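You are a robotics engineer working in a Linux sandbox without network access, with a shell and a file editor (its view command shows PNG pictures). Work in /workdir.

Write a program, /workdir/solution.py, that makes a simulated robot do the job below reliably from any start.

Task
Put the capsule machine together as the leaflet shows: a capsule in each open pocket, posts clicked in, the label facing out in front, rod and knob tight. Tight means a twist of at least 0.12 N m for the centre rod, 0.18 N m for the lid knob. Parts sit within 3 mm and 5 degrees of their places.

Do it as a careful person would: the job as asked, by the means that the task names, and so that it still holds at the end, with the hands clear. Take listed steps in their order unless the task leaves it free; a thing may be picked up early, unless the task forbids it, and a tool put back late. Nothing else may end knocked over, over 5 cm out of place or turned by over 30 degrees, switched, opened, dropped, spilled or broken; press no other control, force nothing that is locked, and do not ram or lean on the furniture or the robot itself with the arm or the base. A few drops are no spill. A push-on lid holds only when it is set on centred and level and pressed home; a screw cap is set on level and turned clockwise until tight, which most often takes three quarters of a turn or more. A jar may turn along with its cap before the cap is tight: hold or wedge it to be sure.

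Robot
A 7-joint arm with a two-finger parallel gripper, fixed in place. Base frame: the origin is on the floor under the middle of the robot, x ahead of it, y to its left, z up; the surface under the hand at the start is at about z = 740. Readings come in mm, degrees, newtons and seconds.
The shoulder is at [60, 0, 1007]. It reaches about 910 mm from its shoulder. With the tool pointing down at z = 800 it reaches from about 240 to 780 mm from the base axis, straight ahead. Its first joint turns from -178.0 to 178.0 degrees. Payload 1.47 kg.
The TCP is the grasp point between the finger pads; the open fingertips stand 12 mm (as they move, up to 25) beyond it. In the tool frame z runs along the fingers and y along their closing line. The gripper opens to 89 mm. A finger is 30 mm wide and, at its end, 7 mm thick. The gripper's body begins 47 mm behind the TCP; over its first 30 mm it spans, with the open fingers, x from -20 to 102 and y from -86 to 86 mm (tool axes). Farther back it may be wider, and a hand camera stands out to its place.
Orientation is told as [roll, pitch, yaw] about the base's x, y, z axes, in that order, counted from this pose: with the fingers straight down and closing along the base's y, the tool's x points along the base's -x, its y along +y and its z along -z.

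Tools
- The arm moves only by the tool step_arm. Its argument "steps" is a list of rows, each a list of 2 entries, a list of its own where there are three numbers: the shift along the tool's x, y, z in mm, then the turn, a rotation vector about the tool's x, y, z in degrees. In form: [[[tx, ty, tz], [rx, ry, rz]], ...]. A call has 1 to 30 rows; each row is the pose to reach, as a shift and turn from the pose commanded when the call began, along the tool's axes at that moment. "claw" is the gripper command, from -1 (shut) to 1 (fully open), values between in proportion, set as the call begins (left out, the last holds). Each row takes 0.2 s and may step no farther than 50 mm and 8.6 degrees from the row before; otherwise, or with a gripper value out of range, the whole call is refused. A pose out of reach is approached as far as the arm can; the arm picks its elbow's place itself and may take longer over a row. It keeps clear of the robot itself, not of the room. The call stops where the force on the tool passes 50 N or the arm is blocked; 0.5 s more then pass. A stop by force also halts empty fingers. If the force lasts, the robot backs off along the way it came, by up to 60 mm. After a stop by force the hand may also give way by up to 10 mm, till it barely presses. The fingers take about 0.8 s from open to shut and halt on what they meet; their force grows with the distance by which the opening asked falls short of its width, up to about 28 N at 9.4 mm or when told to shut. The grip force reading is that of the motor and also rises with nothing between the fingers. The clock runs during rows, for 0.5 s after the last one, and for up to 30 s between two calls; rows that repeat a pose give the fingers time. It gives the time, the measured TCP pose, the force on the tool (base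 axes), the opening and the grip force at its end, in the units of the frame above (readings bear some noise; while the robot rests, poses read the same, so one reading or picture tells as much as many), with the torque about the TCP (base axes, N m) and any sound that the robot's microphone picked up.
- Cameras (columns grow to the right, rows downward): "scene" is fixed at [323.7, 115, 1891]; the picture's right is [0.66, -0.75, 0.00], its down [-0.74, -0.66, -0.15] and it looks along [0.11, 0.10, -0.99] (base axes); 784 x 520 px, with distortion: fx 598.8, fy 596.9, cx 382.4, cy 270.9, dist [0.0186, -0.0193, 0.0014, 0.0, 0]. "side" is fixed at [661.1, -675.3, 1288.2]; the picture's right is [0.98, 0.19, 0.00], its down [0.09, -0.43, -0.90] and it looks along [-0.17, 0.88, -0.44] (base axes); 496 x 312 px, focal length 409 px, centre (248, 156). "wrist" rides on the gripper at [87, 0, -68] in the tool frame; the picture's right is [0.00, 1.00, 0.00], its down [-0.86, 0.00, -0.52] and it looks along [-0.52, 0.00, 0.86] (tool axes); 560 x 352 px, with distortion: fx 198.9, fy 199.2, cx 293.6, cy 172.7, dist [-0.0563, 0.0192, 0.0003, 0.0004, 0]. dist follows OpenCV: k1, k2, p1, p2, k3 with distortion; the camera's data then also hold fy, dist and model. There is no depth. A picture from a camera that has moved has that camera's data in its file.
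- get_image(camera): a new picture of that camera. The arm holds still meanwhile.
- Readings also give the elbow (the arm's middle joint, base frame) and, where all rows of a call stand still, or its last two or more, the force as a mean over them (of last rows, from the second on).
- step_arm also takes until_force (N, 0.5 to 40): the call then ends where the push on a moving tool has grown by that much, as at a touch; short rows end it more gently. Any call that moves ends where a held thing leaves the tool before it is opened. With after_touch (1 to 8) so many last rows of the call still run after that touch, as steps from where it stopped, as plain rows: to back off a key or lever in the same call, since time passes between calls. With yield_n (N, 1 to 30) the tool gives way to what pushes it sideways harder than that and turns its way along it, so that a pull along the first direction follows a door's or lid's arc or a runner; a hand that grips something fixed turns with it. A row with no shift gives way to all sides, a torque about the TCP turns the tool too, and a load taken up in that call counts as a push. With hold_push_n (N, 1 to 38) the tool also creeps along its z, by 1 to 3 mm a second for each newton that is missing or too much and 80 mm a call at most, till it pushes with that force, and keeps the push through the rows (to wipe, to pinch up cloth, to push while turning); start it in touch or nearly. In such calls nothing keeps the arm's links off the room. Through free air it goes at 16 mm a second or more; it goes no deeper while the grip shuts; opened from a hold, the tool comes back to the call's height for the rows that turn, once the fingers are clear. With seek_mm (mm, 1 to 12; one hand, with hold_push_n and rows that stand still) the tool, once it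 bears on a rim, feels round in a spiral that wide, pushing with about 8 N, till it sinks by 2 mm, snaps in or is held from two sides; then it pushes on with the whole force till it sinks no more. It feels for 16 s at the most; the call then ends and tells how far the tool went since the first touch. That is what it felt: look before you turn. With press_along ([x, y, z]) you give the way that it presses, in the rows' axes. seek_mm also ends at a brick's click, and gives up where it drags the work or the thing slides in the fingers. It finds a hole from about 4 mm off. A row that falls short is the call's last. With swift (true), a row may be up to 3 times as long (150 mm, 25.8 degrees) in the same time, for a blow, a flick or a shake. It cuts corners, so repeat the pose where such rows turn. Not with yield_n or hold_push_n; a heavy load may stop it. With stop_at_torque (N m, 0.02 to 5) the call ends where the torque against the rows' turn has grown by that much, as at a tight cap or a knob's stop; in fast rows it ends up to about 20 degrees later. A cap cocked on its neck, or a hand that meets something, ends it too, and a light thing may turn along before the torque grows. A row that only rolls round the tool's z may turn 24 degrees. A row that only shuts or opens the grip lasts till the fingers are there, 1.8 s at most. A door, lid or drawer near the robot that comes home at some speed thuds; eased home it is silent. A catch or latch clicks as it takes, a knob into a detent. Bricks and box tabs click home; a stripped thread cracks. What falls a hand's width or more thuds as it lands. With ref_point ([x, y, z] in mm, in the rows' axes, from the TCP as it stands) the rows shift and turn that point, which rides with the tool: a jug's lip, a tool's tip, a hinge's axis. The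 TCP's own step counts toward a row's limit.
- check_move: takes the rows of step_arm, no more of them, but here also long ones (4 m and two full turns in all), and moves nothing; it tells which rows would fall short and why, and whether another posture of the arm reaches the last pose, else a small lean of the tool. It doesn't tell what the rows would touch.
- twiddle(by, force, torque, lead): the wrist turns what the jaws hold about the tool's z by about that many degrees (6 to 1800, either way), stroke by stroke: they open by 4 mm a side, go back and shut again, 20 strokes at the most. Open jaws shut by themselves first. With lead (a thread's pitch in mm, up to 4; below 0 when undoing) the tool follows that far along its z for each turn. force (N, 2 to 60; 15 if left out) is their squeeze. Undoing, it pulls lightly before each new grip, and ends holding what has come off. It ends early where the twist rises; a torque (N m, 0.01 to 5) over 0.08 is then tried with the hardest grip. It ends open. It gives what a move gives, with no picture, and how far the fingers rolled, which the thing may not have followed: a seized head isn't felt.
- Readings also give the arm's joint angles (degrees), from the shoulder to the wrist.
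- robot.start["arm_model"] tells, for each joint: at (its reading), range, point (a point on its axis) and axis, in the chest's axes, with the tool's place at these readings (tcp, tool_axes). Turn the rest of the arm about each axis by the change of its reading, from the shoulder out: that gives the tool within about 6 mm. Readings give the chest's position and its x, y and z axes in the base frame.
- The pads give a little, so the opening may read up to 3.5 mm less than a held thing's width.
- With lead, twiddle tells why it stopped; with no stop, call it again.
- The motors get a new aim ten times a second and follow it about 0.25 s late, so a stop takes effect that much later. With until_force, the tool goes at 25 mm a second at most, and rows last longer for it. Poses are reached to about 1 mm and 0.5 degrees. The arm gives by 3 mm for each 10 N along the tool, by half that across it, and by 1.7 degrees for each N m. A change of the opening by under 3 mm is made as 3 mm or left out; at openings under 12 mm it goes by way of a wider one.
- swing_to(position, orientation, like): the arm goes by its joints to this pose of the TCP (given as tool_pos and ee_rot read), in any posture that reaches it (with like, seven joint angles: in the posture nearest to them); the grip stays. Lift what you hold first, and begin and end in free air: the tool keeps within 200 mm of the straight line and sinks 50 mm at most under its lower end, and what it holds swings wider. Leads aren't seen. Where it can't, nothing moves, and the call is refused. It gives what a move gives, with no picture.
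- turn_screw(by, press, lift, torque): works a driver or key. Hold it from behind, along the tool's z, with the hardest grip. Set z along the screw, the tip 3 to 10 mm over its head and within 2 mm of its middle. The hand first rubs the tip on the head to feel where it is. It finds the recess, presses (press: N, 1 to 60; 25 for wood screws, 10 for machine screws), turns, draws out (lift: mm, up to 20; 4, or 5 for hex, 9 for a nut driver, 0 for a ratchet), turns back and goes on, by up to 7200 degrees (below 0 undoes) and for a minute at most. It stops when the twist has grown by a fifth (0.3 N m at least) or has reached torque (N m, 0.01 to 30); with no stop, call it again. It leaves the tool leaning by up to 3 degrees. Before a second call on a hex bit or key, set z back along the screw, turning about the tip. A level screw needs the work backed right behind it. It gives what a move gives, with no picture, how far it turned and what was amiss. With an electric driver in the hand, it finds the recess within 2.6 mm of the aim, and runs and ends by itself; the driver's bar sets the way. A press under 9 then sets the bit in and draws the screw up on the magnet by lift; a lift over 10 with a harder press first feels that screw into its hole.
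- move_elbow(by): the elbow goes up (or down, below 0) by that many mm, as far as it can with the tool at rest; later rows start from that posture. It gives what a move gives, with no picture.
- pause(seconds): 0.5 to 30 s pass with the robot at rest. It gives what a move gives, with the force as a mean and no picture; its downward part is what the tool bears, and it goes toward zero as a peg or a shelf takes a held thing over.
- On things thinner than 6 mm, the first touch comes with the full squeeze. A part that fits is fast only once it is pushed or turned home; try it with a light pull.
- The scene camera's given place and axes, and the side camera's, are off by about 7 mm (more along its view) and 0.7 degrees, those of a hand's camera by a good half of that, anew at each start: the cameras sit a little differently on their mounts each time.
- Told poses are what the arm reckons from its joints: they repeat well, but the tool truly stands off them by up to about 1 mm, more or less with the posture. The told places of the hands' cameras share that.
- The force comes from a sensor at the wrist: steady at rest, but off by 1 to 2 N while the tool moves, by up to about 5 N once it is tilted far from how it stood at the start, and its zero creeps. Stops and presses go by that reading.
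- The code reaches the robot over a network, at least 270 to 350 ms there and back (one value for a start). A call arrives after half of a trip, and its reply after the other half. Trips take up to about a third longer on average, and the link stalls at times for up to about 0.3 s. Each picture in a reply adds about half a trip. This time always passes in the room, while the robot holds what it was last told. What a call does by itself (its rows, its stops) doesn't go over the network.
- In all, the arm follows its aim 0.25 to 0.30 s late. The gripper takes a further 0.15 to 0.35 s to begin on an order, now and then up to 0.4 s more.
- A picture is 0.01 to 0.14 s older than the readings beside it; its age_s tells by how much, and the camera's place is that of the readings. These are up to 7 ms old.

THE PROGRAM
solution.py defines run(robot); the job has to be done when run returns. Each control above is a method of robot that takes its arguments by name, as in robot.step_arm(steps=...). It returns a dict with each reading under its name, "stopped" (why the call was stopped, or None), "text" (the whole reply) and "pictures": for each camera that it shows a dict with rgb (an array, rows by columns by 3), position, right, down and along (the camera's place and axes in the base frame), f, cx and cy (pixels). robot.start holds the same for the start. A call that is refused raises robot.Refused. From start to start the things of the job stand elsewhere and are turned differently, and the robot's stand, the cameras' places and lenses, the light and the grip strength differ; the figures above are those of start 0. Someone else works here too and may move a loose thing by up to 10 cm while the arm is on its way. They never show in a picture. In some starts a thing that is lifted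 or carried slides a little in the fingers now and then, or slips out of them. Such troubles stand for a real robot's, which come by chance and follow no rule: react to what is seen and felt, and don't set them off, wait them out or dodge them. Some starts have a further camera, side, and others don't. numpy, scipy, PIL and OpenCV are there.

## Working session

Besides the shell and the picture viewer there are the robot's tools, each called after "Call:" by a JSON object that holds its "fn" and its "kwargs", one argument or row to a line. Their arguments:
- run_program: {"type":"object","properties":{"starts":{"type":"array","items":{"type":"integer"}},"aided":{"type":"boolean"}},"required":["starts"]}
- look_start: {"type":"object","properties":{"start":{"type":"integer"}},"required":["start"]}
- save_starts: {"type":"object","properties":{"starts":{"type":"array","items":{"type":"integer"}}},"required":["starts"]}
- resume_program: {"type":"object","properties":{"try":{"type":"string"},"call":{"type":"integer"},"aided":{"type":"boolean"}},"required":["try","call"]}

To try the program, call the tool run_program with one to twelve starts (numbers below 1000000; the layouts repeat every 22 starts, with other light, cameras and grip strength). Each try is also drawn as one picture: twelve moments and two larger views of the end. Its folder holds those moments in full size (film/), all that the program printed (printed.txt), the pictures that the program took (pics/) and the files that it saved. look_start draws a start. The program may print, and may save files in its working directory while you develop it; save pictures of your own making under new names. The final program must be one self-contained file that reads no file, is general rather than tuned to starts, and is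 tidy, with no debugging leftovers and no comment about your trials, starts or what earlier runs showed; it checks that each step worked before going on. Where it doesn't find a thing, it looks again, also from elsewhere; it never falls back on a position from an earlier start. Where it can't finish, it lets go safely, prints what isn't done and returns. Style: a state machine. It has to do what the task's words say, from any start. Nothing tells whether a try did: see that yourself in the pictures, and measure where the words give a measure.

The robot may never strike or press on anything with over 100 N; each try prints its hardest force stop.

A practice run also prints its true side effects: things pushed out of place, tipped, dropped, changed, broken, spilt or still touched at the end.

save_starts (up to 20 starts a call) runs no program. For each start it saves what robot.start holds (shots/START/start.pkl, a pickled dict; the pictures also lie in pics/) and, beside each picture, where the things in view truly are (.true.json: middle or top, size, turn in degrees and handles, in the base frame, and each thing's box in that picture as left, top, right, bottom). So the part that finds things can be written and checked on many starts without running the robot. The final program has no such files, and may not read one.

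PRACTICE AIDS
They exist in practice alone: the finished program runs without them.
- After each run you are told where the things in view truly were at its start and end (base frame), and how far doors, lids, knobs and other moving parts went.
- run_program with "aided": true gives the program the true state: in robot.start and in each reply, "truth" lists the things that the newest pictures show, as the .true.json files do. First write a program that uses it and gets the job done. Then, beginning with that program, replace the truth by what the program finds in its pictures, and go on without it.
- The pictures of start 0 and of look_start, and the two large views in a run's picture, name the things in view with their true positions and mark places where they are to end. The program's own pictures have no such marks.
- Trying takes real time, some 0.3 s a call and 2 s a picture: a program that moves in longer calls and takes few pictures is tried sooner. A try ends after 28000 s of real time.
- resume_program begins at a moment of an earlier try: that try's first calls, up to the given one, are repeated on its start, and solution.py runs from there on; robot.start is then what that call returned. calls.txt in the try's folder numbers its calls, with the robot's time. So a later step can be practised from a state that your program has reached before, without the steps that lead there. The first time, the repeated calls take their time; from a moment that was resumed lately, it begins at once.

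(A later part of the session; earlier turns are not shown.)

Call:
{"fn": "run_program", "kwargs": {
  "starts": [112,113,114,115,116,117,118,119,120,121,124,125],
  "aided": true
}}

```text
start 112: the program ran to its end; ended at 772 s after 287 calls; force stops 0; side effects: none; picture: runs/032_start112/film.png
truly, at the start (base frame, mm): machine body middle [577.0, 207.0, 790.0], turned 20.0 degrees; coin drawer middle [444.0, 101.0, 777.0], turned 22.0 degrees; coin mechanism middle [710.0, -182.0, 769.0], turned -154.0 degrees; deck plate middle [500.0, 404.0, 754.0], turned -39.0 degrees; capsule wheel middle [329.0, 242.0, 755.0], turned -46.0 degrees; brush plate middle [732.0, 277.0, 755.0], turned 60.0 degrees; toy capsule middle [678.0, -13.0, 756.0], turned -53.0 degrees; toy capsule middle [797.0, -121.0, 756.0], turned 58.0 degrees; toy capsule middle [626.0, -70.0, 756.0], turned -41.0 degrees; plain pane middle [251.0, 528.0, 797.0], turned 58.0 degrees; plain pane middle [283.0, 508.0, 797.0], turned 58.0 degrees; plain pane middle [316.0, 488.0, 797.0], turned 58.0 degrees; front pane middle [348.0, 468.0, 797.0], turned 58.0 degrees; machine lid middle [829.0, 31.0, 753.0], turned 136.0 degrees; corner post middle [191.0, 423.0, 806.0], turned -32.0 degrees; corner post middle [238.0, 394.0, 806.0], turned -32.0 degrees
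truly, at the end (base frame, mm): machine body middle [577.0, 207.0, 790.0], turned 20.0 degrees; coin drawer middle [551.0, 187.0, 788.0], turned 21.0 degrees; coin mechanism middle [576.0, 125.0, 811.0], turned 20.0 degrees; deck plate middle [449.0, 411.0, 754.0], turned 48.0 degrees; capsule wheel middle [329.0, 242.0, 755.0], turned -46.0 degrees; brush plate middle [732.0, 277.0, 755.0], turned 60.0 degrees; toy capsule middle [678.0, -13.0, 756.0], turned -53.0 degrees; toy capsule middle [797.0, -121.0, 756.0], turned 58.0 degrees; toy capsule middle [626.0, -70.0, 756.0], turned -41.0 degrees; plain pane middle [251.0, 528.0, 797.0], turned 58.0 degrees; plain pane middle [283.0, 508.0, 797.0], turned 58.0 degrees; plain pane middle [316.0, 488.0, 797.0], turned 58.0 degrees; front pane middle [348.0, 468.0, 797.0], turned 58.0 degrees; machine lid middle [829.0, 31.0, 753.0], turned 136.0 degrees; corner post middle [191.0, 423.0, 806.0], turned -32.0 degrees; corner post middle [238.0, 394.0, 806.0], turned -32.0 degrees
coin drawer: it slipped out of the fingers
deck plate: it slipped out of the fingers
deck plate: it was slid into the open
deck plate: it was slid into the open
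deck plate: it was slid into the open
deck plate: it was slid into the open
deck plate: it was slid into the open
deck plate: it was slid into the open
deck plate: it was slid into the open
deck plate: it was slid into the open
deck plate: it was slid into the open
deck plate: it was slid into the open
Not done: deck plate, capsule wheel, brush plate, capsule 1, capsule 2, capsule 3, centre rod, post 1, post 2,
END calls 287 clock 772 cpu 132

start 113: the program ran to its end; ended at 1329 s after 534 calls; force stops 0; side effects: none; picture: runs/032_start113/film.png
truly, at the start (base frame, mm): machine body middle [493.0, 281.0, 790.0], turned -45.0 degrees; coin drawer middle [596.0, 131.0, 777.0], turned -124.0 degrees; coin mechanism middle [444.0, 112.0, 769.0], turned 21.0 degrees; deck plate middle [332.0, 402.0, 754.0], turned -31.0 degrees; capsule wheel middle [350.0, 192.0, 755.0], turned 53.0 degrees; brush plate middle [712.0, 301.0, 758.0], turned -163.0 degrees; toy capsule middle [602.0, -66.0, 756.0], turned -71.0 degrees; toy capsule middle [784.0, -12.0, 756.0], turned 16.0 degrees; toy capsule middle [690.0, -18.0, 756.0], turned 37.0 degrees; plain pane middle [238.0, 626.0, 797.0], turned 43.0 degrees; plain pane middle [264.0, 598.0, 797.0], turned 43.0 degrees; plain pane middle [290.0, 571.0, 797.0], turned 43.0 degrees; front pane middle [316.0, 543.0, 797.0], turned 43.0 degrees; machine lid middle [831.0, 169.0, 753.0], turned -128.0 degrees; corner post middle [154.0, 541.0, 806.0], turned -47.0 degrees; corner post middle [191.0, 501.0, 806.0], turned -47.0 degrees
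truly, at the end (base frame, mm): machine body middle [493.0, 281.0, 790.0], turned -45.0 degrees; coin drawer middle [463.0, 299.0, 787.0], turned 135.0 degrees; coin mechanism middle [419.0, 249.0, 811.0], turned -45.0 degrees; deck plate middle [496.0, 283.0, 848.0], turned -45.0 degrees; capsule wheel middle [496.0, 284.0, 854.0], turned -135.0 degrees; brush plate middle [523.0, 256.0, 858.0], turned -45.0 degrees; toy capsule middle [472.0, 309.0, 855.0], turned -116.0 degrees; toy capsule middle [522.0, 309.0, 855.0], turned 60.0 degrees; toy capsule middle [471.0, 258.0, 855.0], turned 67.0 degrees; plain pane middle [239.0, 626.0, 797.0], turned 43.0 degrees; plain pane middle [265.0, 598.0, 797.0], turned 43.0 degrees; plain pane middle [291.0, 570.0, 797.0], turned 43.0 degrees; front pane middle [317.0, 543.0, 797.0], turned 43.0 degrees; machine lid middle [831.0, 169.0, 753.0], turned -128.0 degrees; corner post middle [153.0, 541.0, 806.0], turned -48.0 degrees; corner post middle [191.0, 501.0, 806.0], turned -47.0 degrees
coin drawer: it slipped out of the fingers
deck plate: it does not go in
brush plate: it slipped out of the fingers
brush plate: it was put down for a new grip
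centre rod: it slipped out of the fingers
centre rod: the fingers shut to 21.3 mm instead of 7 mm
centre rod: the machine is not where it was
centre rod: it was put down for a new grip
centre rod: it was slid into the open
centre rod: it was slid into the open
centre rod: what looked like it is something else
centre rod: what looked like it is something else
centre rod: what looked like it is something else
centre rod: what looked like it is something else
centre rod: what looked like it is something else
Not done: centre rod, post 1, post 2, post 3, post 4, front pane, plain pane 1, plain pane 2, plain pane 3, li
END calls 534 clock 1328 cpu 334

start 114: the program ran to its end; ended at 1081 s after 570 calls; force stops 0; side effects: none; picture: runs/032_start114/film.png
truly, at the start (base frame, mm): machine body middle [396.0, -98.0, 790.0], turned -172.0 degrees; coin drawer middle [356.0, -253.0, 777.0], turned 145.0 degrees; coin mechanism middle [412.0, -350.0, 769.0], turned -109.0 degrees; deck plate middle [586.0, 28.0, 754.0], turned -89.0 degrees; capsule wheel middle [412.0, 96.0, 755.0], turned -93.0 degrees; brush plate middle [576.0, -264.0, 758.0], turned -69.0 degrees; toy capsule middle [343.0, -398.0, 756.0], turned -112.0 degrees; toy capsule middle [431.0, -498.0, 756.0], turned -104.0 degrees; toy capsule middle [500.0, -431.0, 756.0], turned -152.0 degrees; plain pane middle [555.0, 327.0, 797.0], turned 2.0 degrees; plain pane middle [556.0, 289.0, 797.0], turned 2.0 degrees; plain pane middle [558.0, 251.0, 797.0], turned 2.0 degrees; front pane middle [559.0, 213.0, 797.0], turned 2.0 degrees; machine lid middle [690.0, -483.0, 753.0], turned -45.0 degrees; corner post middle [435.0, 319.0, 806.0], turned -88.0 degrees; corner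 post middle [437.0, 264.0, 806.0], turned -88.0 degrees
truly, at the end (base frame, mm): machine body middle [396.0, -98.0, 790.0], turned -172.0 degrees; coin drawer middle [427.0, -84.0, 788.0], turned -172.0 degrees; coin mechanism middle [416.0, -18.0, 817.0], turned 8.0 degrees; deck plate middle [558.0, -6.0, 754.0], turned -107.0 degrees; capsule wheel middle [412.0, 96.0, 755.0], turned -93.0 degrees; brush plate middle [576.0, -264.0, 758.0], turned -69.0 degrees; toy capsule middle [343.0, -398.0, 756.0], turned -112.0 degrees; toy capsule middle [431.0, -498.0, 756.0], turned -104.0 degrees; toy capsule middle [500.0, -431.0, 756.0], turned -152.0 degrees; plain pane middle [555.0, 327.0, 797.0], turned 2.0 degrees; plain pane middle [556.0, 289.0, 797.0], turned 2.0 degrees; plain pane middle [558.0, 251.0, 797.0], turned 2.0 degrees; front pane middle [559.0, 213.0, 797.0], turned 2.0 degrees; machine lid middle [690.0, -483.0, 753.0], turned -45.0 degrees; corner post middle [435.0, 319.0, 806.0], turned -88.0 degrees; corner post middle [437.0, 264.0, 806.0], turned -88.0 degrees
coin mechanism: it slipped out of the fingers
coin mechanism: it was put down for a new grip
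deck plate: it slipped out of the fingers
deck plate: it does not go in
deck plate: it does not go in
deck plate: it was put down for a new grip
deck plate: it does not go in
deck plate: it does not go in
deck plate: it was put down for a new grip
deck plate: it does not go in
deck plate: it does not go in
deck plate: it was put down for a new grip
deck plate: it slipped out of the fingers
Not done: deck plate, capsule wheel, brush plate, capsule 1, capsule 2, capsule 3, centre rod, post 1, post 2,
END calls 570 clock 1080 cpu 97

start 115: the program ran to its end; ended at 3161 s after 1216 calls; force stops 0; side effects: toy lid was dropped, not set down; toy knob was dropped, not set down; toy post1 was dropped, not set down; toy post0 was dropped, not set down; picture: runs/032_start115/film.png
truly, at the start (base frame, mm): machine body middle [491.0, -182.0, 790.0], turned -5.0 degrees; coin drawer middle [357.0, -321.0, 777.0], turned -103.0 degrees; coin mechanism middle [357.0, -601.0, 769.0], turned 159.0 degrees; deck plate middle [419.0, 14.0, 754.0], turned 120.0 degrees; capsule wheel middle [318.0, -153.0, 755.0], turned 6.0 degrees; brush plate middle [477.0, -343.0, 760.0], turned -118.0 degrees; toy capsule middle [324.0, -471.0, 756.0], turned -71.0 degrees; toy capsule middle [295.0, -406.0, 756.0], turned -75.0 degrees; toy capsule middle [393.0, -459.0, 756.0], turned -100.0 degrees; plain pane middle [563.0, 286.0, 797.0], turned 7.0 degrees; plain pane middle [567.0, 249.0, 797.0], turned 7.0 degrees; plain pane middle [572.0, 211.0, 797.0], turned 7.0 degrees; front pane middle [577.0, 173.0, 797.0], turned 7.0 degrees; machine lid middle [547.0, -518.0, 753.0], turned -17.0 degrees; corner post middle [444.0, 267.0, 806.0], turned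 -83.0 degrees; corner post middle [451.0, 213.0, 806.0], turned -83.0 degrees
truly, at the end (base frame, mm): machine body middle [491.0, -182.0, 790.0], turned -5.0 degrees; coin drawer middle [459.0, -188.0, 788.0], turned -5.0 degrees; coin mechanism middle [455.0, -255.0, 811.0], turned -5.0 degrees; deck plate middle [492.0, -179.0, 848.0], turned -5.0 degrees; capsule wheel middle [492.0, -179.0, 854.0], turned 85.0 degrees; brush plate middle [530.0, -182.0, 858.0], turned -5.0 degrees; toy capsule middle [495.0, -144.0, 855.0], turned -90.0 degrees; toy capsule middle [458.0, -175.0, 855.0], turned -20.0 degrees; toy capsule middle [488.0, -215.0, 855.0], turned -160.0 degrees; plain pane middle [421.0, -174.0, 889.0], turned -95.0 degrees; plain pane middle [497.0, -109.0, 889.0], turned -5.0 degrees; plain pane middle [562.0, -186.0, 889.0], turned -95.0 degrees; front pane middle [487.0, -250.0, 889.0], turned -4.0 degrees; machine lid middle [492.0, -180.0, 946.0], turned -5.0 degrees; corner post middle [568.0, -115.0, 884.0], turned -5.0 degrees; corner post middle [556.0, -256.0, 884.0], turned -95.0 degrees
deck plate: it slipped out of the fingers
capsule wheel: it slipped out of the fingers
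capsule 2: it slipped out of the fingers
capsule 2: the fingers shut to 0.0 mm instead of 29.5 mm
centre rod: tight at 0.20 N m
post 1: it slipped out of the fingers
post 2: it slipped out of the fingers
post 2: it slipped out of the fingers
post 3: it slipped out of the fingers
post 3: it does not show in its place
front pane: it slipped out of the fingers
front pane: it lies flat and was slid along
front pane: it lies flat and was slid along
front pane: it lies flat and was slid along
front pane: there is no free way for the arm
front pane: it lies flat and was slid along
plain pane 1: it slipped out of the fingers
plain pane 3: it does not show in its place
lid: it slipped out of the fingers
lid knob: it slipped out of the fingers
lid knob: what looked like it is something else
lid knob: there is no free way for the arm
lid knob: what looked like it is something else
lid knob: what looked like it is something else
lid knob: what looked like it is something else
lid knob: what looked like it is something else
lid knob: what looked like it is something else
lid knob: there is no free way for the arm
lid knob: what looked like it is something else
lid knob: what looked like it is something else
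The capsule machine is assembled.
END calls 1216 clock 3161 cpu 415

start 116: the program ran to its end; ended at 3185 s after 1268 calls; force stops 0; side effects: none; picture: runs/032_start116/film.png
truly, at the start (base frame, mm): machine body middle [461.0, -263.0, 790.0], turned -80.0 degrees; coin drawer middle [611.0, -354.0, 777.0], turned 172.0 degrees; coin mechanism middle [311.0, -193.0, 769.0], turned 45.0 degrees; deck plate middle [568.0, -50.0, 754.0], turned -98.0 degrees; capsule wheel middle [390.0, -76.0, 755.0], turned -93.0 degrees; brush plate middle [497.0, -506.0, 761.0], turned -141.0 degrees; toy capsule middle [387.0, -636.0, 756.0], turned -99.0 degrees; toy capsule middle [301.0, -666.0, 756.0], turned -86.0 degrees; toy capsule middle [317.0, -574.0, 756.0], turned -80.0 degrees; plain pane middle [527.0, 176.0, 797.0], turned -2.0 degrees; plain pane middle [526.0, 138.0, 797.0], turned -2.0 degrees; plain pane middle [524.0, 100.0, 797.0], turned -2.0 degrees; front pane middle [523.0, 62.0, 797.0], turned -2.0 degrees; machine lid middle [532.0, -702.0, 753.0], turned -83.0 degrees; corner post middle [407.0, 176.0, 806.0], turned -92.0 degrees; corner post middle [405.0, 121.0, 806.0], turned -92.0 degrees
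truly, at the end (base frame, mm): 
coin drawer: it slipped out of the fingers
capsule 2: it slipped out of the fingers
capsule 2: it does not show in its place
centre rod: it slipped out of the fingers
centre rod: tight at 0.26 N m
front pane: it slipped out of the fingers
front pane: it does not show in its place
plain pane 1: it slipped out of the fingers
plain pane 1: it lies flat and was slid along
plain pane 1: it lies flat and was slid along
plain pane 1: it lies flat and was slid along
plain pane 2: it slipped out of the fingers
plain pane 2: it lies flat and was slid along
plain pane 2: it lies flat and was slid along
plain pane 2: the arm was stopped as it came down: 
plain pane 2: the arm was stopped as it came down: 
plain pane 2: it does not go in
plain pane 2: the arm was stopped as it came down: 
plain pane 2: the arm was stopped as it came down: stopped in row 4: the force on the tool changed by as much 
plain pane 2: it lies flat and was slid along
plain pane 2: the arm was stopped as it came down: 
plain pane 2: the arm was stopped as it came down: 
plain pane 2: it does not go in
plain pane 2: the arm was stopped as it came down: 
plain pane 3: it slipped out of the fingers
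plain pane 3: it lies flat and was slid along
plain pane 3: it lies flat and was slid along
plain pane 3: it lies flat and was slid along
lid: it is not where it was seen
lid: it slipped out of the fingers
lid knob: tight at 0.28 N m
The capsule machine is assembled.
END calls 1268 clock 3185 cpu 368

start 117: the program ran to its end; ended at 1790 s after 743 calls; force stops 0; side effects: none; picture: runs/032_start117/film.png
truly, at the start (base frame, mm): machine body middle [513.0, -267.0, 790.0], turned -91.0 degrees; coin drawer middle [342.0, -314.0, 777.0], turned 48.0 degrees; coin mechanism middle [437.0, -485.0, 769.0], turned 176.0 degrees; deck plate middle [592.0, -86.0, 754.0], turned 174.0 degrees; capsule wheel middle [349.0, -89.0, 755.0], turned 177.0 degrees; brush plate middle [695.0, -232.0, 755.0], turned -168.0 degrees; toy capsule middle [312.0, -537.0, 756.0], turned -60.0 degrees; toy capsule middle [409.0, -623.0, 756.0], turned -33.0 degrees; toy capsule middle [386.0, -546.0, 756.0], turned -102.0 degrees; plain pane middle [613.0, 190.0, 797.0], turned 12.0 degrees; plain pane middle [621.0, 153.0, 797.0], turned 12.0 degrees; plain pane middle [629.0, 116.0, 797.0], turned 12.0 degrees; front pane middle [636.0, 79.0, 797.0], turned 12.0 degrees; machine lid middle [593.0, -612.0, 753.0], turned 18.0 degrees; corner post middle [497.0, 162.0, 806.0], turned -78.0 degrees; corner post middle [508.0, 108.0, 806.0], turned -78.0 degrees
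truly, at the end (base frame, mm): machine body middle [513.0, -267.0, 790.0], turned -91.0 degrees; coin drawer middle [505.0, -234.0, 788.0], turned 89.0 degrees; coin mechanism middle [438.0, -234.0, 811.0], turned -91.0 degrees; deck plate middle [516.0, -267.0, 848.0], turned -92.0 degrees; capsule wheel middle [517.0, -268.0, 854.0], turned 178.0 degrees; brush plate middle [515.0, -305.0, 858.0], turned -92.0 degrees; toy capsule middle [518.0, -232.0, 855.0], turned -91.0 degrees; toy capsule middle [553.0, -268.0, 855.0], turned 40.0 degrees; toy capsule middle [482.0, -266.0, 855.0], turned -73.0 degrees; plain pane middle [517.0, -196.0, 889.0], turned -2.0 degrees; plain pane middle [587.0, -268.0, 889.0], turned -91.0 degrees; plain pane middle [514.0, -338.0, 890.0], turned -1.0 degrees; front pane middle [445.0, -265.0, 889.0], turned -91.0 degrees; machine lid middle [517.0, -268.0, 946.0], turned 89.0 degrees; corner post middle [585.0, -340.0, 884.0], turned -91.0 degrees; corner post middle [443.0, -336.0, 884.0], turned -92.0 degrees
brush plate: it slipped out of the fingers
brush plate: it was put down for a new grip
brush plate: it was put down for a new grip
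centre rod: tight at 0.16 N m
plain pane 1: it slipped out of the fingers
plain pane 1: it lies flat and was slid along
plain pane 3: it slipped out of the fingers
lid knob: tight at 0.29 N m
The capsule machine is assembled.
END calls 743 clock 1790 cpu 124

start 118: the program ran to its end; ended at 2051 s after 964 calls; force stops 0; side effects: none; picture: runs/032_start118/film.png
truly, at the start (base frame, mm): machine body middle [552.0, 287.0, 790.0], turned -132.0 degrees; coin drawer middle [452.0, 170.0, 777.0], turned 117.0 degrees; coin mechanism middle [570.0, 98.0, 769.0], turned -57.0 degrees; deck plate middle [431.0, 462.0, 754.0], turned -145.0 degrees; capsule wheel middle [310.0, 319.0, 755.0], turned 122.0 degrees; brush plate middle [373.0, 106.0, 755.0], turned 52.0 degrees; toy capsule middle [546.0, 29.0, 756.0], turned -25.0 degrees; toy capsule middle [647.0, -94.0, 756.0], turned -47.0 degrees; toy capsule middle [666.0, -26.0, 756.0], turned -67.0 degrees; plain pane middle [256.0, 619.0, 797.0], turned 31.0 degrees; plain pane middle [276.0, 586.0, 797.0], turned 31.0 degrees; plain pane middle [295.0, 554.0, 797.0], turned 31.0 degrees; front pane middle [315.0, 521.0, 797.0], turned 31.0 degrees; machine lid middle [864.0, 63.0, 753.0], turned 93.0 degrees; corner post middle [155.0, 554.0, 806.0], turned -59.0 degrees; corner post middle [184.0, 507.0, 806.0], turned -59.0 degrees
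truly, at the end (base frame, mm): machine body middle [552.0, 287.0, 790.0], turned -132.0 degrees; coin drawer middle [566.0, 317.0, 788.0], turned -132.0 degrees; coin mechanism middle [516.0, 361.0, 817.0], turned 48.0 degrees; deck plate middle [53.0, 651.0, 754.0], turned -90.0 degrees; capsule wheel middle [310.0, 319.0, 755.0], turned 122.0 degrees; brush plate middle [373.0, 106.0, 755.0], turned 52.0 degrees; toy capsule middle [546.0, 29.0, 756.0], turned -25.0 degrees; toy capsule middle [647.0, -94.0, 756.0], turned -47.0 degrees; toy capsule middle [666.0, -26.0, 756.0], turned -67.0 degrees; plain pane middle [256.0, 619.0, 797.0], turned 31.0 degrees; plain pane middle [276.0, 586.0, 797.0], turned 31.0 degrees; plain pane middle [295.0, 554.0, 797.0], turned 31.0 degrees; front pane middle [315.0, 521.0, 797.0], turned 31.0 degrees; machine lid middle [864.0, 63.0, 753.0], turned 93.0 degrees; corner post middle [155.0, 554.0, 806.0], turned -59.0 degrees; corner post middle [184.0, 507.0, 806.0], turned -59.0 degrees
coin mechanism: it slipped out of the fingers
coin mechanism: it was put down for a new grip
coin mechanism: it is not where it was seen
coin mechanism: it is not where it was seen
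coin mechanism: it was put down for a new grip
coin mechanism: it was put down for a new grip
coin mechanism: it does not go in
coin mechanism: it does not go in
coin mechanism: it was put down for a new grip
deck plate: it does not go in
deck plate: it does not go in
deck plate: it was put down for a new grip
deck plate: it does not go in
deck plate: it does not go in
deck plate: it was put down for a new grip
deck plate: it does not go in
deck plate: it does not go in
deck plate: it was put down for a new grip
deck plate: it does not go in
deck plate: it does not go in
deck plate: it was put down for a new grip
Not done: deck plate, capsule wheel, brush plate, capsule 1, capsule 2, capsule 3, centre rod, post 1, post 2,
END calls 964 clock 2051 cpu 237

start 119: the program ran to its end; ended at 3067 s after 1164 calls; force stops 0; side effects: toy mech on the floor; picture: runs/032_start119/film.png
truly, at the start (base frame, mm): machine body middle [530.0, -111.0, 790.0], turned -85.0 degrees; coin drawer middle [373.0, -209.0, 777.0], turned -118.0 degrees; coin mechanism middle [419.0, -321.0, 769.0], turned 124.0 degrees; deck plate middle [645.0, 90.0, 754.0], turned 90.0 degrees; capsule wheel middle [378.0, 69.0, 755.0], turned 5.0 degrees; brush plate middle [642.0, -360.0, 755.0], turned -44.0 degrees; toy capsule middle [341.0, -378.0, 756.0], turned 85.0 degrees; toy capsule middle [500.0, -347.0, 756.0], turned -98.0 degrees; toy capsule middle [398.0, -396.0, 756.0], turned -86.0 degrees; plain pane middle [592.0, 327.0, 797.0], turned -9.0 degrees; plain pane middle [586.0, 290.0, 797.0], turned -9.0 degrees; plain pane middle [580.0, 252.0, 797.0], turned -9.0 degrees; front pane middle [574.0, 215.0, 797.0], turned -9.0 degrees; machine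 lid middle [570.0, -573.0, 753.0], turned 35.0 degrees; corner post middle [473.0, 343.0, 806.0], turned -99.0 degrees; corner post middle [464.0, 289.0, 806.0], turned -99.0 degrees
truly, at the end (base frame, mm): machine body middle [530.0, -111.0, 790.0], turned -85.0 degrees; coin drawer middle [518.0, -80.0, 788.0], turned -85.0 degrees; coin mechanism middle [58.0, -500.0, 30.0], turned 54.0 degrees; capsule wheel middle [532.0, -112.0, 854.0], turned 5.0 degrees; brush plate middle [535.0, -149.0, 858.0], turned -85.0 degrees; toy capsule middle [566.0, -110.0, 855.0], turned 166.0 degrees; toy capsule middle [529.0, -78.0, 855.0], turned 92.0 degrees; toy capsule middle [495.0, -115.0, 855.0], turned -50.0 degrees; plain pane middle [528.0, -40.0, 889.0], turned 5.0 degrees; plain pane middle [603.0, -104.0, 889.0], turned 95.0 degrees; plain pane middle [540.0, -182.0, 889.0], turned 5.0 degrees; front pane middle [462.0, -117.0, 889.0], turned -85.0 degrees; machine lid middle [534.0, -110.0, 946.0], turned 95.0 degrees; corner post middle [610.0, -175.0, 884.0], turned -175.0 degrees; corner post middle [468.0, -188.0, 884.0], turned -175.0 degrees; corner post middle [597.0, -34.0, 884.0], turned -175.0 degrees
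coin mechanism: it slipped out of the fingers
coin mechanism: it slipped out of the fingers
coin mechanism: what looked like it is something else
coin mechanism: what looked like it is something else
coin mechanism: what looked like it is something else
coin mechanism: what looked like it is something else
coin mechanism: what looked like it is something else
coin mechanism: what looked like it is something else
coin mechanism: what looked like it is something else
coin mechanism: what looked like it is something else
coin mechanism: what looked like it is something else
capsule 1: it slipped out of the fingers
capsule 1: it was put down for a new grip
centre rod: tight at 0.19 N m
post 2: it slipped out of the fingers
post 2: it does not go in
front pane: it slipped out of the fingers
front pane: it lies flat and was slid along
front pane: it lies flat and was slid along
plain pane 2: it slipped out of the fingers
plain pane 2: it lies flat and was slid along
plain pane 2: it lies flat and was slid along
plain pane 2: it slipped out of the fingers
plain pane 2: it lies flat and was slid along
lid knob: tight at 0.28 N m
The capsule machine is assembled.
END calls 1164 clock 3067 cpu 506

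start 120: the program ran to its end; ended at 1224 s after 622 calls; force stops 0; side effects: none; picture: runs/032_start120/film.png
truly, at the start (base frame, mm): machine body middle [486.0, -201.0, 790.0], turned -93.0 degrees; coin drawer middle [352.0, -352.0, 777.0], turned 96.0 degrees; coin mechanism middle [309.0, -163.0, 769.0], turned 176.0 degrees; deck plate middle [585.0, -19.0, 754.0], turned -81.0 degrees; capsule wheel middle [394.0, -19.0, 755.0], turned -160.0 degrees; brush plate middle [478.0, -346.0, 762.0], turned -116.0 degrees; toy capsule middle [335.0, -514.0, 756.0], turned 129.0 degrees; toy capsule middle [439.0, -614.0, 756.0], turned -60.0 degrees; toy capsule middle [454.0, -529.0, 756.0], turned 6.0 degrees; plain pane middle [617.0, 212.0, 797.0], turned -6.0 degrees; plain pane middle [613.0, 174.0, 797.0], turned -6.0 degrees; plain pane middle [609.0, 136.0, 797.0], turned -6.0 degrees; front pane middle [605.0, 98.0, 797.0], turned -6.0 degrees; machine lid middle [654.0, -553.0, 753.0], turned 9.0 degrees; corner post middle [497.0, 220.0, 806.0], turned -96.0 degrees; corner post middle [491.0, 166.0, 806.0], turned -96.0 degrees
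truly, at the end (base frame, mm): machine body middle [487.0, -201.0, 790.0], turned -93.0 degrees; coin drawer middle [479.0, -169.0, 788.0], turned 87.0 degrees; coin mechanism middle [412.0, -167.0, 817.0], turned 87.0 degrees; deck plate middle [567.0, -18.0, 754.0], turned -90.0 degrees; capsule wheel middle [394.0, -19.0, 755.0], turned -160.0 degrees; brush plate middle [478.0, -346.0, 762.0], turned -116.0 degrees; toy capsule middle [335.0, -514.0, 756.0], turned 129.0 degrees; toy capsule middle [439.0, -614.0, 756.0], turned -60.0 degrees; toy capsule middle [454.0, -529.0, 756.0], turned 6.0 degrees; plain pane middle [617.0, 212.0, 797.0], turned -6.0 degrees; plain pane middle [613.0, 174.0, 797.0], turned -6.0 degrees; plain pane middle [609.0, 136.0, 797.0], turned -6.0 degrees; front pane middle [605.0, 98.0, 797.0], turned -6.0 degrees; machine lid middle [654.0, -553.0, 753.0], turned 9.0 degrees; corner post middle [497.0, 220.0, 806.0], turned -96.0 degrees; corner post middle [491.0, 166.0, 806.0], turned -96.0 degrees
coin mechanism: it slipped out of the fingers
coin mechanism: it was put down for a new grip
deck plate: it does not go in
deck plate: it does not go in
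deck plate: it was put down for a new grip
deck plate: it slipped out of the fingers
deck plate: it does not go in
deck plate: it does not go in
deck plate: it was put down for a new grip
deck plate: it does not go in
deck plate: it does not go in
deck plate: it was put down for a new grip
deck plate: it does not go in
deck plate: it was put down for a new grip
Not done: deck plate, capsule wheel, brush plate, capsule 1, capsule 2, capsule 3, centre rod, post 1, post 2,
END calls 622 clock 1223 cpu 115

start 121: the program ran to its end; ended at 3149 s after 1206 calls; force stops 0; side effects: toy post0 was dropped, not set down; toy knob was dropped, not set down; toy deck was dropped, not set down; toy post2 was dropped, not set down; picture: runs/032_start121/film.png
truly, at the start (base frame, mm): machine body middle [548.0, 325.0, 790.0], turned -139.0 degrees; coin drawer middle [784.0, 290.0, 777.0], turned 46.0 degrees; coin mechanism middle [474.0, 171.0, 769.0], turned 30.0 degrees; deck plate middle [499.0, 536.0, 754.0], turned -46.0 degrees; capsule wheel middle [385.0, 228.0, 755.0], turned -134.0 degrees; brush plate middle [547.0, 100.0, 755.0], turned -51.0 degrees; toy capsule middle [651.0, 89.0, 756.0], turned -48.0 degrees; toy capsule middle [729.0, 128.0, 756.0], turned -7.0 degrees; toy capsule middle [613.0, -20.0, 756.0], turned -48.0 degrees; plain pane middle [219.0, 628.0, 797.0], turned 60.0 degrees; plain pane middle [252.0, 609.0, 797.0], turned 60.0 degrees; plain pane middle [284.0, 590.0, 797.0], turned 60.0 degrees; front pane middle [317.0, 570.0, 797.0], turned 60.0 degrees; machine lid middle [911.0, 143.0, 753.0], turned -39.0 degrees; corner post middle [162.0, 522.0, 806.0], turned -30.0 degrees; corner post middle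 [209.0, 494.0, 806.0], turned -30.0 degrees
truly, at the end (base frame, mm): machine body middle [548.0, 325.0, 790.0], turned -139.0 degrees; coin drawer middle [566.0, 352.0, 788.0], turned 41.0 degrees; coin mechanism middle [521.0, 401.0, 811.0], turned -139.0 degrees; deck plate middle [550.0, 323.0, 848.0], turned -139.0 degrees; capsule wheel middle [549.0, 323.0, 854.0], turned -49.0 degrees; brush plate middle [521.0, 298.0, 858.0], turned -139.0 degrees; toy capsule middle [576.0, 345.0, 855.0], turned 47.0 degrees; toy capsule middle [572.0, 295.0, 855.0], turned -40.0 degrees; toy capsule middle [525.0, 350.0, 855.0], turned 53.0 degrees; plain pane middle [847.0, -23.0, 741.0], turned 124.0 degrees; plain pane middle [603.0, 369.0, 889.0], turned -49.0 degrees; plain pane middle [495.0, 276.0, 889.0], turned -49.0 degrees; front pane middle [504.0, 376.0, 889.0], turned -139.0 degrees; machine lid middle [550.0, 323.0, 946.0], turned 41.0 degrees; corner post middle [542.0, 222.0, 884.0], turned 42.0 degrees; corner post middle [449.0, 330.0, 884.0], turned -49.0 degrees
coin mechanism: it slipped out of the fingers
deck plate: it slipped out of the fingers
capsule wheel: it slipped out of the fingers
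capsule 2: it slipped out of the fingers
centre rod: tight at 0.20 N m
post 3: it slipped out of the fingers
post 3: it does not show in its place
post 4: it slipped out of the fingers
front pane: it was put down for a new grip
front pane: it was put down for a new grip
plain pane 1: it slipped out of the fingers
plain pane 1: it lies flat and was slid along
plain pane 2: it slipped out of the fingers
plain pane 2: what looked like it is something else
plain pane 2: what looked like it is something else
plain pane 2: what looked like it is something else
plain pane 2: what looked like it is something else
plain pane 2: what looked like it is something else
plain pane 2: what looked like it is something else
plain pane 2: it lies flat and was slid along
plain pane 2: what looked like it is something else
plain pane 2: it lies flat and was slid along
plain pane 2: what looked like it is something else
plain pane 3: it slipped out of the fingers
plain pane 3: it lies flat and was slid along
plain pane 3: it was put down for a new grip
lid knob: it slipped out of the fingers
lid knob: it does not screw down
lid knob: tight at 0.28 N m
The capsule machine is assembled.
END calls 1206 clock 3149 cpu 579

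start 124: the program ran to its end; ended at 2899 s after 1265 calls; force stops 0; side effects: none; picture: runs/032_start124/film.png
truly, at the start (base frame, mm): machine body middle [449.0, -233.0, 790.0], turned -84.0 degrees; coin drawer middle [287.0, -181.0, 777.0], turned 178.0 degrees; coin mechanism middle [381.0, -400.0, 769.0], turned 99.0 degrees; deck plate middle [537.0, -36.0, 754.0], turned -96.0 degrees; capsule wheel middle [388.0, -37.0, 755.0], turned -103.0 degrees; brush plate middle [645.0, -392.0, 755.0], turned -79.0 degrees; toy capsule middle [253.0, -466.0, 756.0], turned -93.0 degrees; toy capsule middle [271.0, -539.0, 756.0], turned -121.0 degrees; toy capsule middle [466.0, -580.0, 756.0], turned 85.0 degrees; plain pane middle [467.0, 229.0, 797.0], turned -7.0 degrees; plain pane middle [462.0, 192.0, 797.0], turned -7.0 degrees; plain pane middle [457.0, 154.0, 797.0], turned -7.0 degrees; front pane middle [452.0, 116.0, 797.0], turned -7.0 degrees; machine lid middle [608.0, -546.0, 753.0], turned 177.0 degrees; corner post middle [347.0, 240.0, 806.0], turned -97.0 degrees; corner post middle [340.0, 186.0, 806.0], turned -97.0 degrees
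truly, at the end (base frame, mm): machine body middle [449.0, -233.0, 790.0], turned -84.0 degrees; coin drawer middle [436.0, -203.0, 788.0], turned 96.0 degrees; coin mechanism middle [370.0, -212.0, 811.0], turned -84.0 degrees; deck plate middle [452.0, -233.0, 848.0], turned -84.0 degrees; capsule wheel middle [452.0, -232.0, 854.0], turned -84.0 degrees; brush plate middle [456.0, -270.0, 858.0], turned -84.0 degrees; toy capsule middle [488.0, -229.0, 855.0], turned 18.0 degrees; toy capsule middle [417.0, -237.0, 855.0], turned -70.0 degrees; toy capsule middle [449.0, -197.0, 855.0], turned 61.0 degrees; plain pane middle [445.0, -162.0, 889.0], turned 6.0 degrees; plain pane middle [463.0, 189.0, 797.0], turned -7.0 degrees; plain pane middle [459.0, 161.0, 797.0], turned -7.0 degrees; front pane middle [407.0, 67.0, 755.0], turned -1.0 degrees; machine lid middle [451.0, -234.0, 946.0], turned 96.0 degrees; corner post middle [530.0, -296.0, 884.0], turned -174.0 degrees; corner post middle [389.0, -311.0, 884.0], turned -174.0 degrees
survey: the label does not show
coin drawer: it slipped out of the fingers
deck plate: it slipped out of the fingers
centre rod: tight at 0.19 N m
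front pane: it slipped out of the fingers
front pane: what looked like it is something else
front pane: what looked like it is something else
front pane: what looked like it is something else
front pane: what looked like it is something else
front pane: it was slid into the open
front pane: it was slid into the open
front pane: what looked like it is something else
front pane: what looked like it is something else
front pane: what looked like it is something else
front pane: the fingers shut to 0.0 mm instead of 3 mm
plain pane 1: the fingers ran into something
plain pane 1: the fingers ran into something
plain pane 1: it slipped out of the fingers
plain pane 1: the fingers ran into something
plain pane 1: the fingers ran into something
plain pane 1: the fingers ran into something
plain pane 1: the fingers ran into something
plain pane 1: the fingers ran into something
plain pane 1: the fingers ran into something
plain pane 1: the fingers ran into something
plain pane 1: the fingers ran into something
plain pane 2: the fingers ran into something
plain pane 2: the fingers ran into something
plain pane 2: the fingers ran into something
plain pane 2: the fingers ran into something
plain pane 2: the fingers ran into something
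plain pane 2: the fingers ran into something
plain pane 2: the fingers ran into something
plain pane 2: the fingers ran into something
plain pane 2: the fingers ran into something
plain pane 2: the fingers ran into something
plain pane 2: the fingers ran into something
lid knob: it slipped out of the fingers
lid knob: tight at 0.39 N m
The capsule machine is assembled.
END calls 1265 clock 2899 cpu 408

start 125: the program ran to its end; ended at 3950 s after 1525 calls; force stops 0; side effects: none; picture: runs/032_start125/film.png
truly, at the start (base frame, mm): machine body middle [505.0, 230.0, 790.0], turned 56.0 degrees; coin drawer middle [557.0, 1.0, 777.0], turned -127.0 degrees; coin mechanism middle [698.0, -163.0, 769.0], turned 147.0 degrees; deck plate middle [449.0, 420.0, 754.0], turned -44.0 degrees; capsule wheel middle [322.0, 312.0, 755.0], turned -45.0 degrees; brush plate middle [614.0, 347.0, 755.0], turned 1.0 degrees; toy capsule middle [633.0, -84.0, 756.0], turned 141.0 degrees; toy capsule middle [774.0, -119.0, 756.0], turned -8.0 degrees; toy capsule middle [748.0, 65.0, 756.0], turned -25.0 degrees; plain pane middle [354.0, 653.0, 797.0], turned 38.0 degrees; plain pane middle [377.0, 624.0, 797.0], turned 38.0 degrees; plain pane middle [401.0, 594.0, 797.0], turned 38.0 degrees; front pane middle [424.0, 564.0, 797.0], turned 38.0 degrees; machine lid middle [929.0, -5.0, 753.0], turned -14.0 degrees; corner post middle [262.0, 576.0, 806.0], turned -52.0 degrees; corner post middle [296.0, 533.0, 806.0], turned -52.0 degrees
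truly, at the end (base frame, mm): machine body middle [505.0, 230.0, 790.0], turned 56.0 degrees; coin drawer middle [496.0, 199.0, 788.0], turned -124.0 degrees; coin mechanism middle [551.0, 163.0, 811.0], turned 56.0 degrees; capsule wheel middle [503.0, 232.0, 854.0], turned -34.0 degrees; brush plate middle [525.0, 263.0, 858.0], turned 57.0 degrees; toy capsule middle [533.0, 211.0, 855.0], turned 122.0 degrees; toy capsule middle [484.0, 201.0, 855.0], turned 33.0 degrees; toy capsule middle [474.0, 251.0, 855.0], turned 30.0 degrees; plain pane middle [463.0, 173.0, 890.0], turned -34.0 degrees; plain pane middle [444.0, 271.0, 890.0], turned 55.0 degrees; plain pane middle [543.0, 289.0, 889.0], turned 146.0 degrees; front pane middle [563.0, 192.0, 889.0], turned 56.0 degrees; machine lid middle [504.0, 232.0, 946.0], turned 56.0 degrees; corner post middle [484.0, 330.0, 884.0], turned -34.0 degrees; corner post middle [601.0, 250.0, 884.0], turned -34.0 degrees; corner post middle [404.0, 212.0, 884.0], turned -34.0 degrees
capsule wheel: it slipped out of the fingers
brush plate: it slipped out of the fingers
capsule 1: it slipped out of the fingers
capsule 1: it was slid into the open
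capsule 1: it was put down for a new grip
capsule 1: it does not show in its place
centre rod: it slipped out of the fingers
centre rod: what looked like it is something else
centre rod: what looked like it is something else
centre rod: what looked like it is something else
centre rod: the fingers shut to 0.0 mm instead of 7.5 mm
centre rod: it does not go in
centre rod: it is not tight yet
centre rod: tight at 0.20 N m
front pane: it slipped out of the fingers
front pane: it lies flat and was slid along
front pane: it lies flat and was slid along
plain pane 1: it slipped out of the fingers
plain pane 1: it lies flat and was slid along
plain pane 1: it lies flat and was slid along
plain pane 1: it lies flat and was slid along
plain pane 2: it slipped out of the fingers
plain pane 2: it lies flat and was slid along
plain pane 2: it lies flat and was slid along
plain pane 3: it slipped out of the fingers
plain pane 3: it lies flat and was slid along
plain pane 3: it lies flat and was slid along
lid: it slipped out of the fingers
lid knob: it slipped out of the fingers
lid knob: what looked like it is something else
lid knob: what looked like it is something else
lid knob: the fingers shut to 22.0 mm instead of 28 mm
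lid knob: the fingers shut to 22.0 mm instead of 28 mm
lid knob: tight at 0.28 N m
The capsule machine is assembled.
END calls 1525 clock 3950 cpu 592
```

```bash
cd /workdir; cat dev/sec.sh; bash dev/sec.sh 032_start114 "coin mech" 170; bash dev/sec.sh 032_start120 "coin mech" 170; bash dev/sec.sh 032_start119 "coin mech" 170 | head -24
```

```text
#!/bin/bash
# sec.sh run part [width] [full]
bash /workdir/dev/lg${4-2}.sh $1 ${3:-150} | awk -v a="=== $2" '{i=index($0,a)} i&&(i+length(a)-1==length($0)){f=1;print;next} /===/{f=0} f'
```

```bash
cd /workdir; sed -n 135,200p dev/src/2_models.py; cat dev/ov.py dev/tt.py
```

```text
POST_SLOTS = [frame(x, y, 10) for x, y in oblong(27.5, 27.5, -85.2, 22.5)]
PANE_SLOTS = [frame(62.5, y, 8) for y in (-57, -19, 19, 57)]
SLOT_EDGES = [*[outline(oblong(5.7, 5.7, *slot[:2, 3]), 22) for slot in POST_SLOTS],
              *[outline(oblong(67, 2.1, *slot[:2, 3]), 22, 5) for slot in PANE_SLOTS]]
PANE_LEAN = 4.0
LABEL = np.array(list(itertools.product(range(-52, 53, 4), [-1.5], (69, 77, 85))))

BODY = Shape(
    [box(80, 9.5, 0, 100, y=70.5), box(9.5, 80, 0, 100, x=70.5), box(9.5, 80, 0, 100, x=-70.5),
     box(43, 9.5, 0, 100, 37, -70.5), box(13, 9.5, 0, 100, -67, -70.5),
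     box(80, 9.5, 0, 50, y=-70.5), drum(8, 0, 76), box(16, 38, 0, 50, 32, -23)],
    [outline(RIM, 100, 4), *[outline(oblong(5.5, 5.5, *s), 100) for s in SOCKETS]],
    {"red": [outline(oblong(70, 70), 100, 12)]}, symmetry=4,
    flanks=[outline(oblong(80, 80), 0, 4), uprights([*oblong(80, 80), *oblong(61, 61)], 0, 100, 4)])
DRAWER = Shape(
    [box(19.2, 38.4, 0, 31), box(15.8, 3, 0, 75)],
    [outline(oblong(15.8, 3), 75, 1.5), plate(outline(oblong(19.2, 38.4), 31), 31),
     uprights(oblong(15.8, 3), 40, 75, 5)],
    {"black": [outline(oblong(14, 32), 31, 8), line((-14, 0, 75), (14, 0, 75))]}, symmetry=2,
    flanks=[uprights(oblong(19.2, 38.4), 0, 31)])
MECHANISM = Shape(
    [box(23.5, 12.4, 8, 58), box(30, 2.05, 0, 58, y=-10.35), box(28, 1.95, 0, 47.5, y=14.35),
     box(19.7, 5.7, 22, 30, y=-22.3), box(11, 2.1, 15, 38, y=-14.5)],
    [outline(MECHANISM_TOP, 58, 2), outline(oblong(19.7, 5.7, y=-22.3), 30, 3)],
    {"pale": [outline(oblong(20, 9), 58, 5), line((-16, -23, 30), (16, -23, 30), pitch=4)]},
    flanks=[uprights(oblong(30, 2.05, y=-10.35), 0, 58, 3), outline(oblong(30, 2.05, y=-10.35), 0, 3),
            uprights([(-23.5, 12.4), (23.5, 12.4)], 48, 58), uprights([(-28, 16.3), (28, 16.3)], 0, 47),
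            *[line((-28, 16.3, z), (28, 16.3, z)) for z in (0, 47.5)]])
DECK = Shape(
    [box(60, 60, 0, 5), box(10, 10, 0, 24), box(8.5, 8.5, 0, 28),
     drum(3, 0, 18, 50, 50), drum(3, 0, 18, 50, -50)],
    [plate(outline(oblong(60, 60), 5, 3), 5), plate(ring(-17.2, 5, 36), 5), ring(4.2, 28)],
    {"pale": [outline(oblong(56, 56), 5, 14), *[ring(8, 5, *p) for p in POCKETS[1:]]]})
WHEEL = Shape(
    [drum(57, 0, 10.2), box(14.5, 14.5, 0, 30)],
    [plate(ring(57, 10.2)[::2], 10.2), *[plate(ring(-16.9, 10.2, *p), 10.2) for p in POCKETS],
     outline(oblong(14.5, 14.5), 30, 4), outline(oblong(10.5, 10.5), 30)],
    {"blue": [ring(2, 10, *c) for c in oblong(30, 30)]}, symmetry=4)
BRUSH = Shape(
    [*[box(7.3 + 2.32 * k, 57 - 7.4 * k, 16, 19.4, x=11.7 - 2.32 * k) for k in range(6)],
     box(3, 17.7, 16, 38, x=2), drum(6.5, 0, 19, 12, 50), drum(6.5, 0, 19, 12, -50)],
    [plate(outline(BRUSH_PLATE, 19.4), 3.5), outline(oblong(3, 17.7, x=2), 38, 2),
     uprights(oblong(3, 17.7, x=2), 21, 38, 4), shaft(6.5, 0, 15, 12, 50), shaft(6.5, 0, 15, 12, -50)],
    {"yellow": [outline([(16, -53), (16, 53), (6, 53), (-15, 19), (-15, -19), (6, -53)], 19.4, 8),
                line((2, -16, 37), (2, 16, 37), pitch=5)]})
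STAND = Shape(
    [box(58.8, 27.4, 0, 8), box(25, 20, 0, 20), box(3, 16, 0, 20, x=50), box(3, 16, 0, 20, x=-50)],
    [outline(oblong(58.8, 27.4), 8, 4)], {"wood": [outline(oblong(55, 24), 8, 10)]}, symmetry=2,
    flanks=[outline(oblong(58.8, 27.4), 0, 4)])
CAPSULE = Shape(
    [drum(15.5, 0, 12), drum(14.5, 0, 22), drum(11.5, 0, 28), drum(6, 0, 32)],
    [ring(15.5, 12), ring(15.5, 0.5), ball(10.7, 20)],
    {"pink": [ring(3, 24), ring(6, 21)]}, symmetry=0, flanks=[shaft(15.5, 0, 12)], opaque=1)
ROD = Shape(
    [drum(3.5, 0, 160), drum(11, 58, 77.5)],
    [shaft(3.5, 82, 144), shaft(3.8, 146, 160), ring(11, 77.5), ring(3.5, 160), shaft(3.5, 2, 56),
     shaft(11, 58, 77.5)], symmetry=0, flanks=[ring(11, 58), ring(3.5, 0)])
POST = Shape(
    [box(8.5, 8.5, 12, 112), box(5, 5, 0, 12)],
    [outline(oblong(2.3, 2.3, *c), 112) for c in oblong(5.8, 5.8)], symmetry=4,
    flanks=[uprights([*oblong(9, 9), *oblong(9, 2), *oblong(2, 9)], 14, 106, 8),
            outline(oblong(9, 9), 11, 2), uprights(oblong(5, 5), 0, 12), outline(oblong(4.5, 4.5), 0)])
PANE = Shape(
    [box(66, 1.5, 0, 99)],
    [outline(oblong(66, 1.55), 99, 4), uprights([(-66, 0), (66, 0)], 20, 99, 6)], symmetry=2,
    flanks=[outline(oblong(66, 1.55), 0, 4), uprights([(-66, 0), (66, 0)], 0, 99, 3)], opaque=0)
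# ov.py run cols scale x0 y0 x1 y1 n...   (crop in original px)
import sys,glob,numpy as np
from PIL import Image
sys.path.insert(0,'/workdir/dev')
from mont import mont
x0,y0,x1,y1=[2*int(v) for v in sys.argv[4:8]]
def f(n):
    d=sys.argv[1]
    if ':' in n: s,n=n.split(':');d=f'{d}_start{s}'
    return glob.glob(f'/workdir/runs/{d}/o{int(n):03d}_*.jpg' if '_' in d else f'/workdir/runs/{d}_*/o{int(n):03d}_*.jpg')[0]
mont([np.array(Image.open(f(n)))[y0:y1,x0:x1] for n in sys.argv[8:]],int(sys.argv[2]),float(sys.argv[3])/2)
# tt.py run name a b : true places over time
import pickle,sys
ev=pickle.load(open('/workdir/runs/'+sys.argv[1].replace('_','_start')+'/ev.pkl','rb'));last=None
for e in sorted(ev,key=lambda e:e['n']):
    if int(sys.argv[3])<=e['n']<=int(sys.argv[4]):
        s=sorted((*map(int,t['centre']),int(t['yaw']),int(t['tilt'])) for t in e['truth'] if sys.argv[2] in t['name'])
        if s and s!=last: print(e['n'],e['tag'],s);last=s
```

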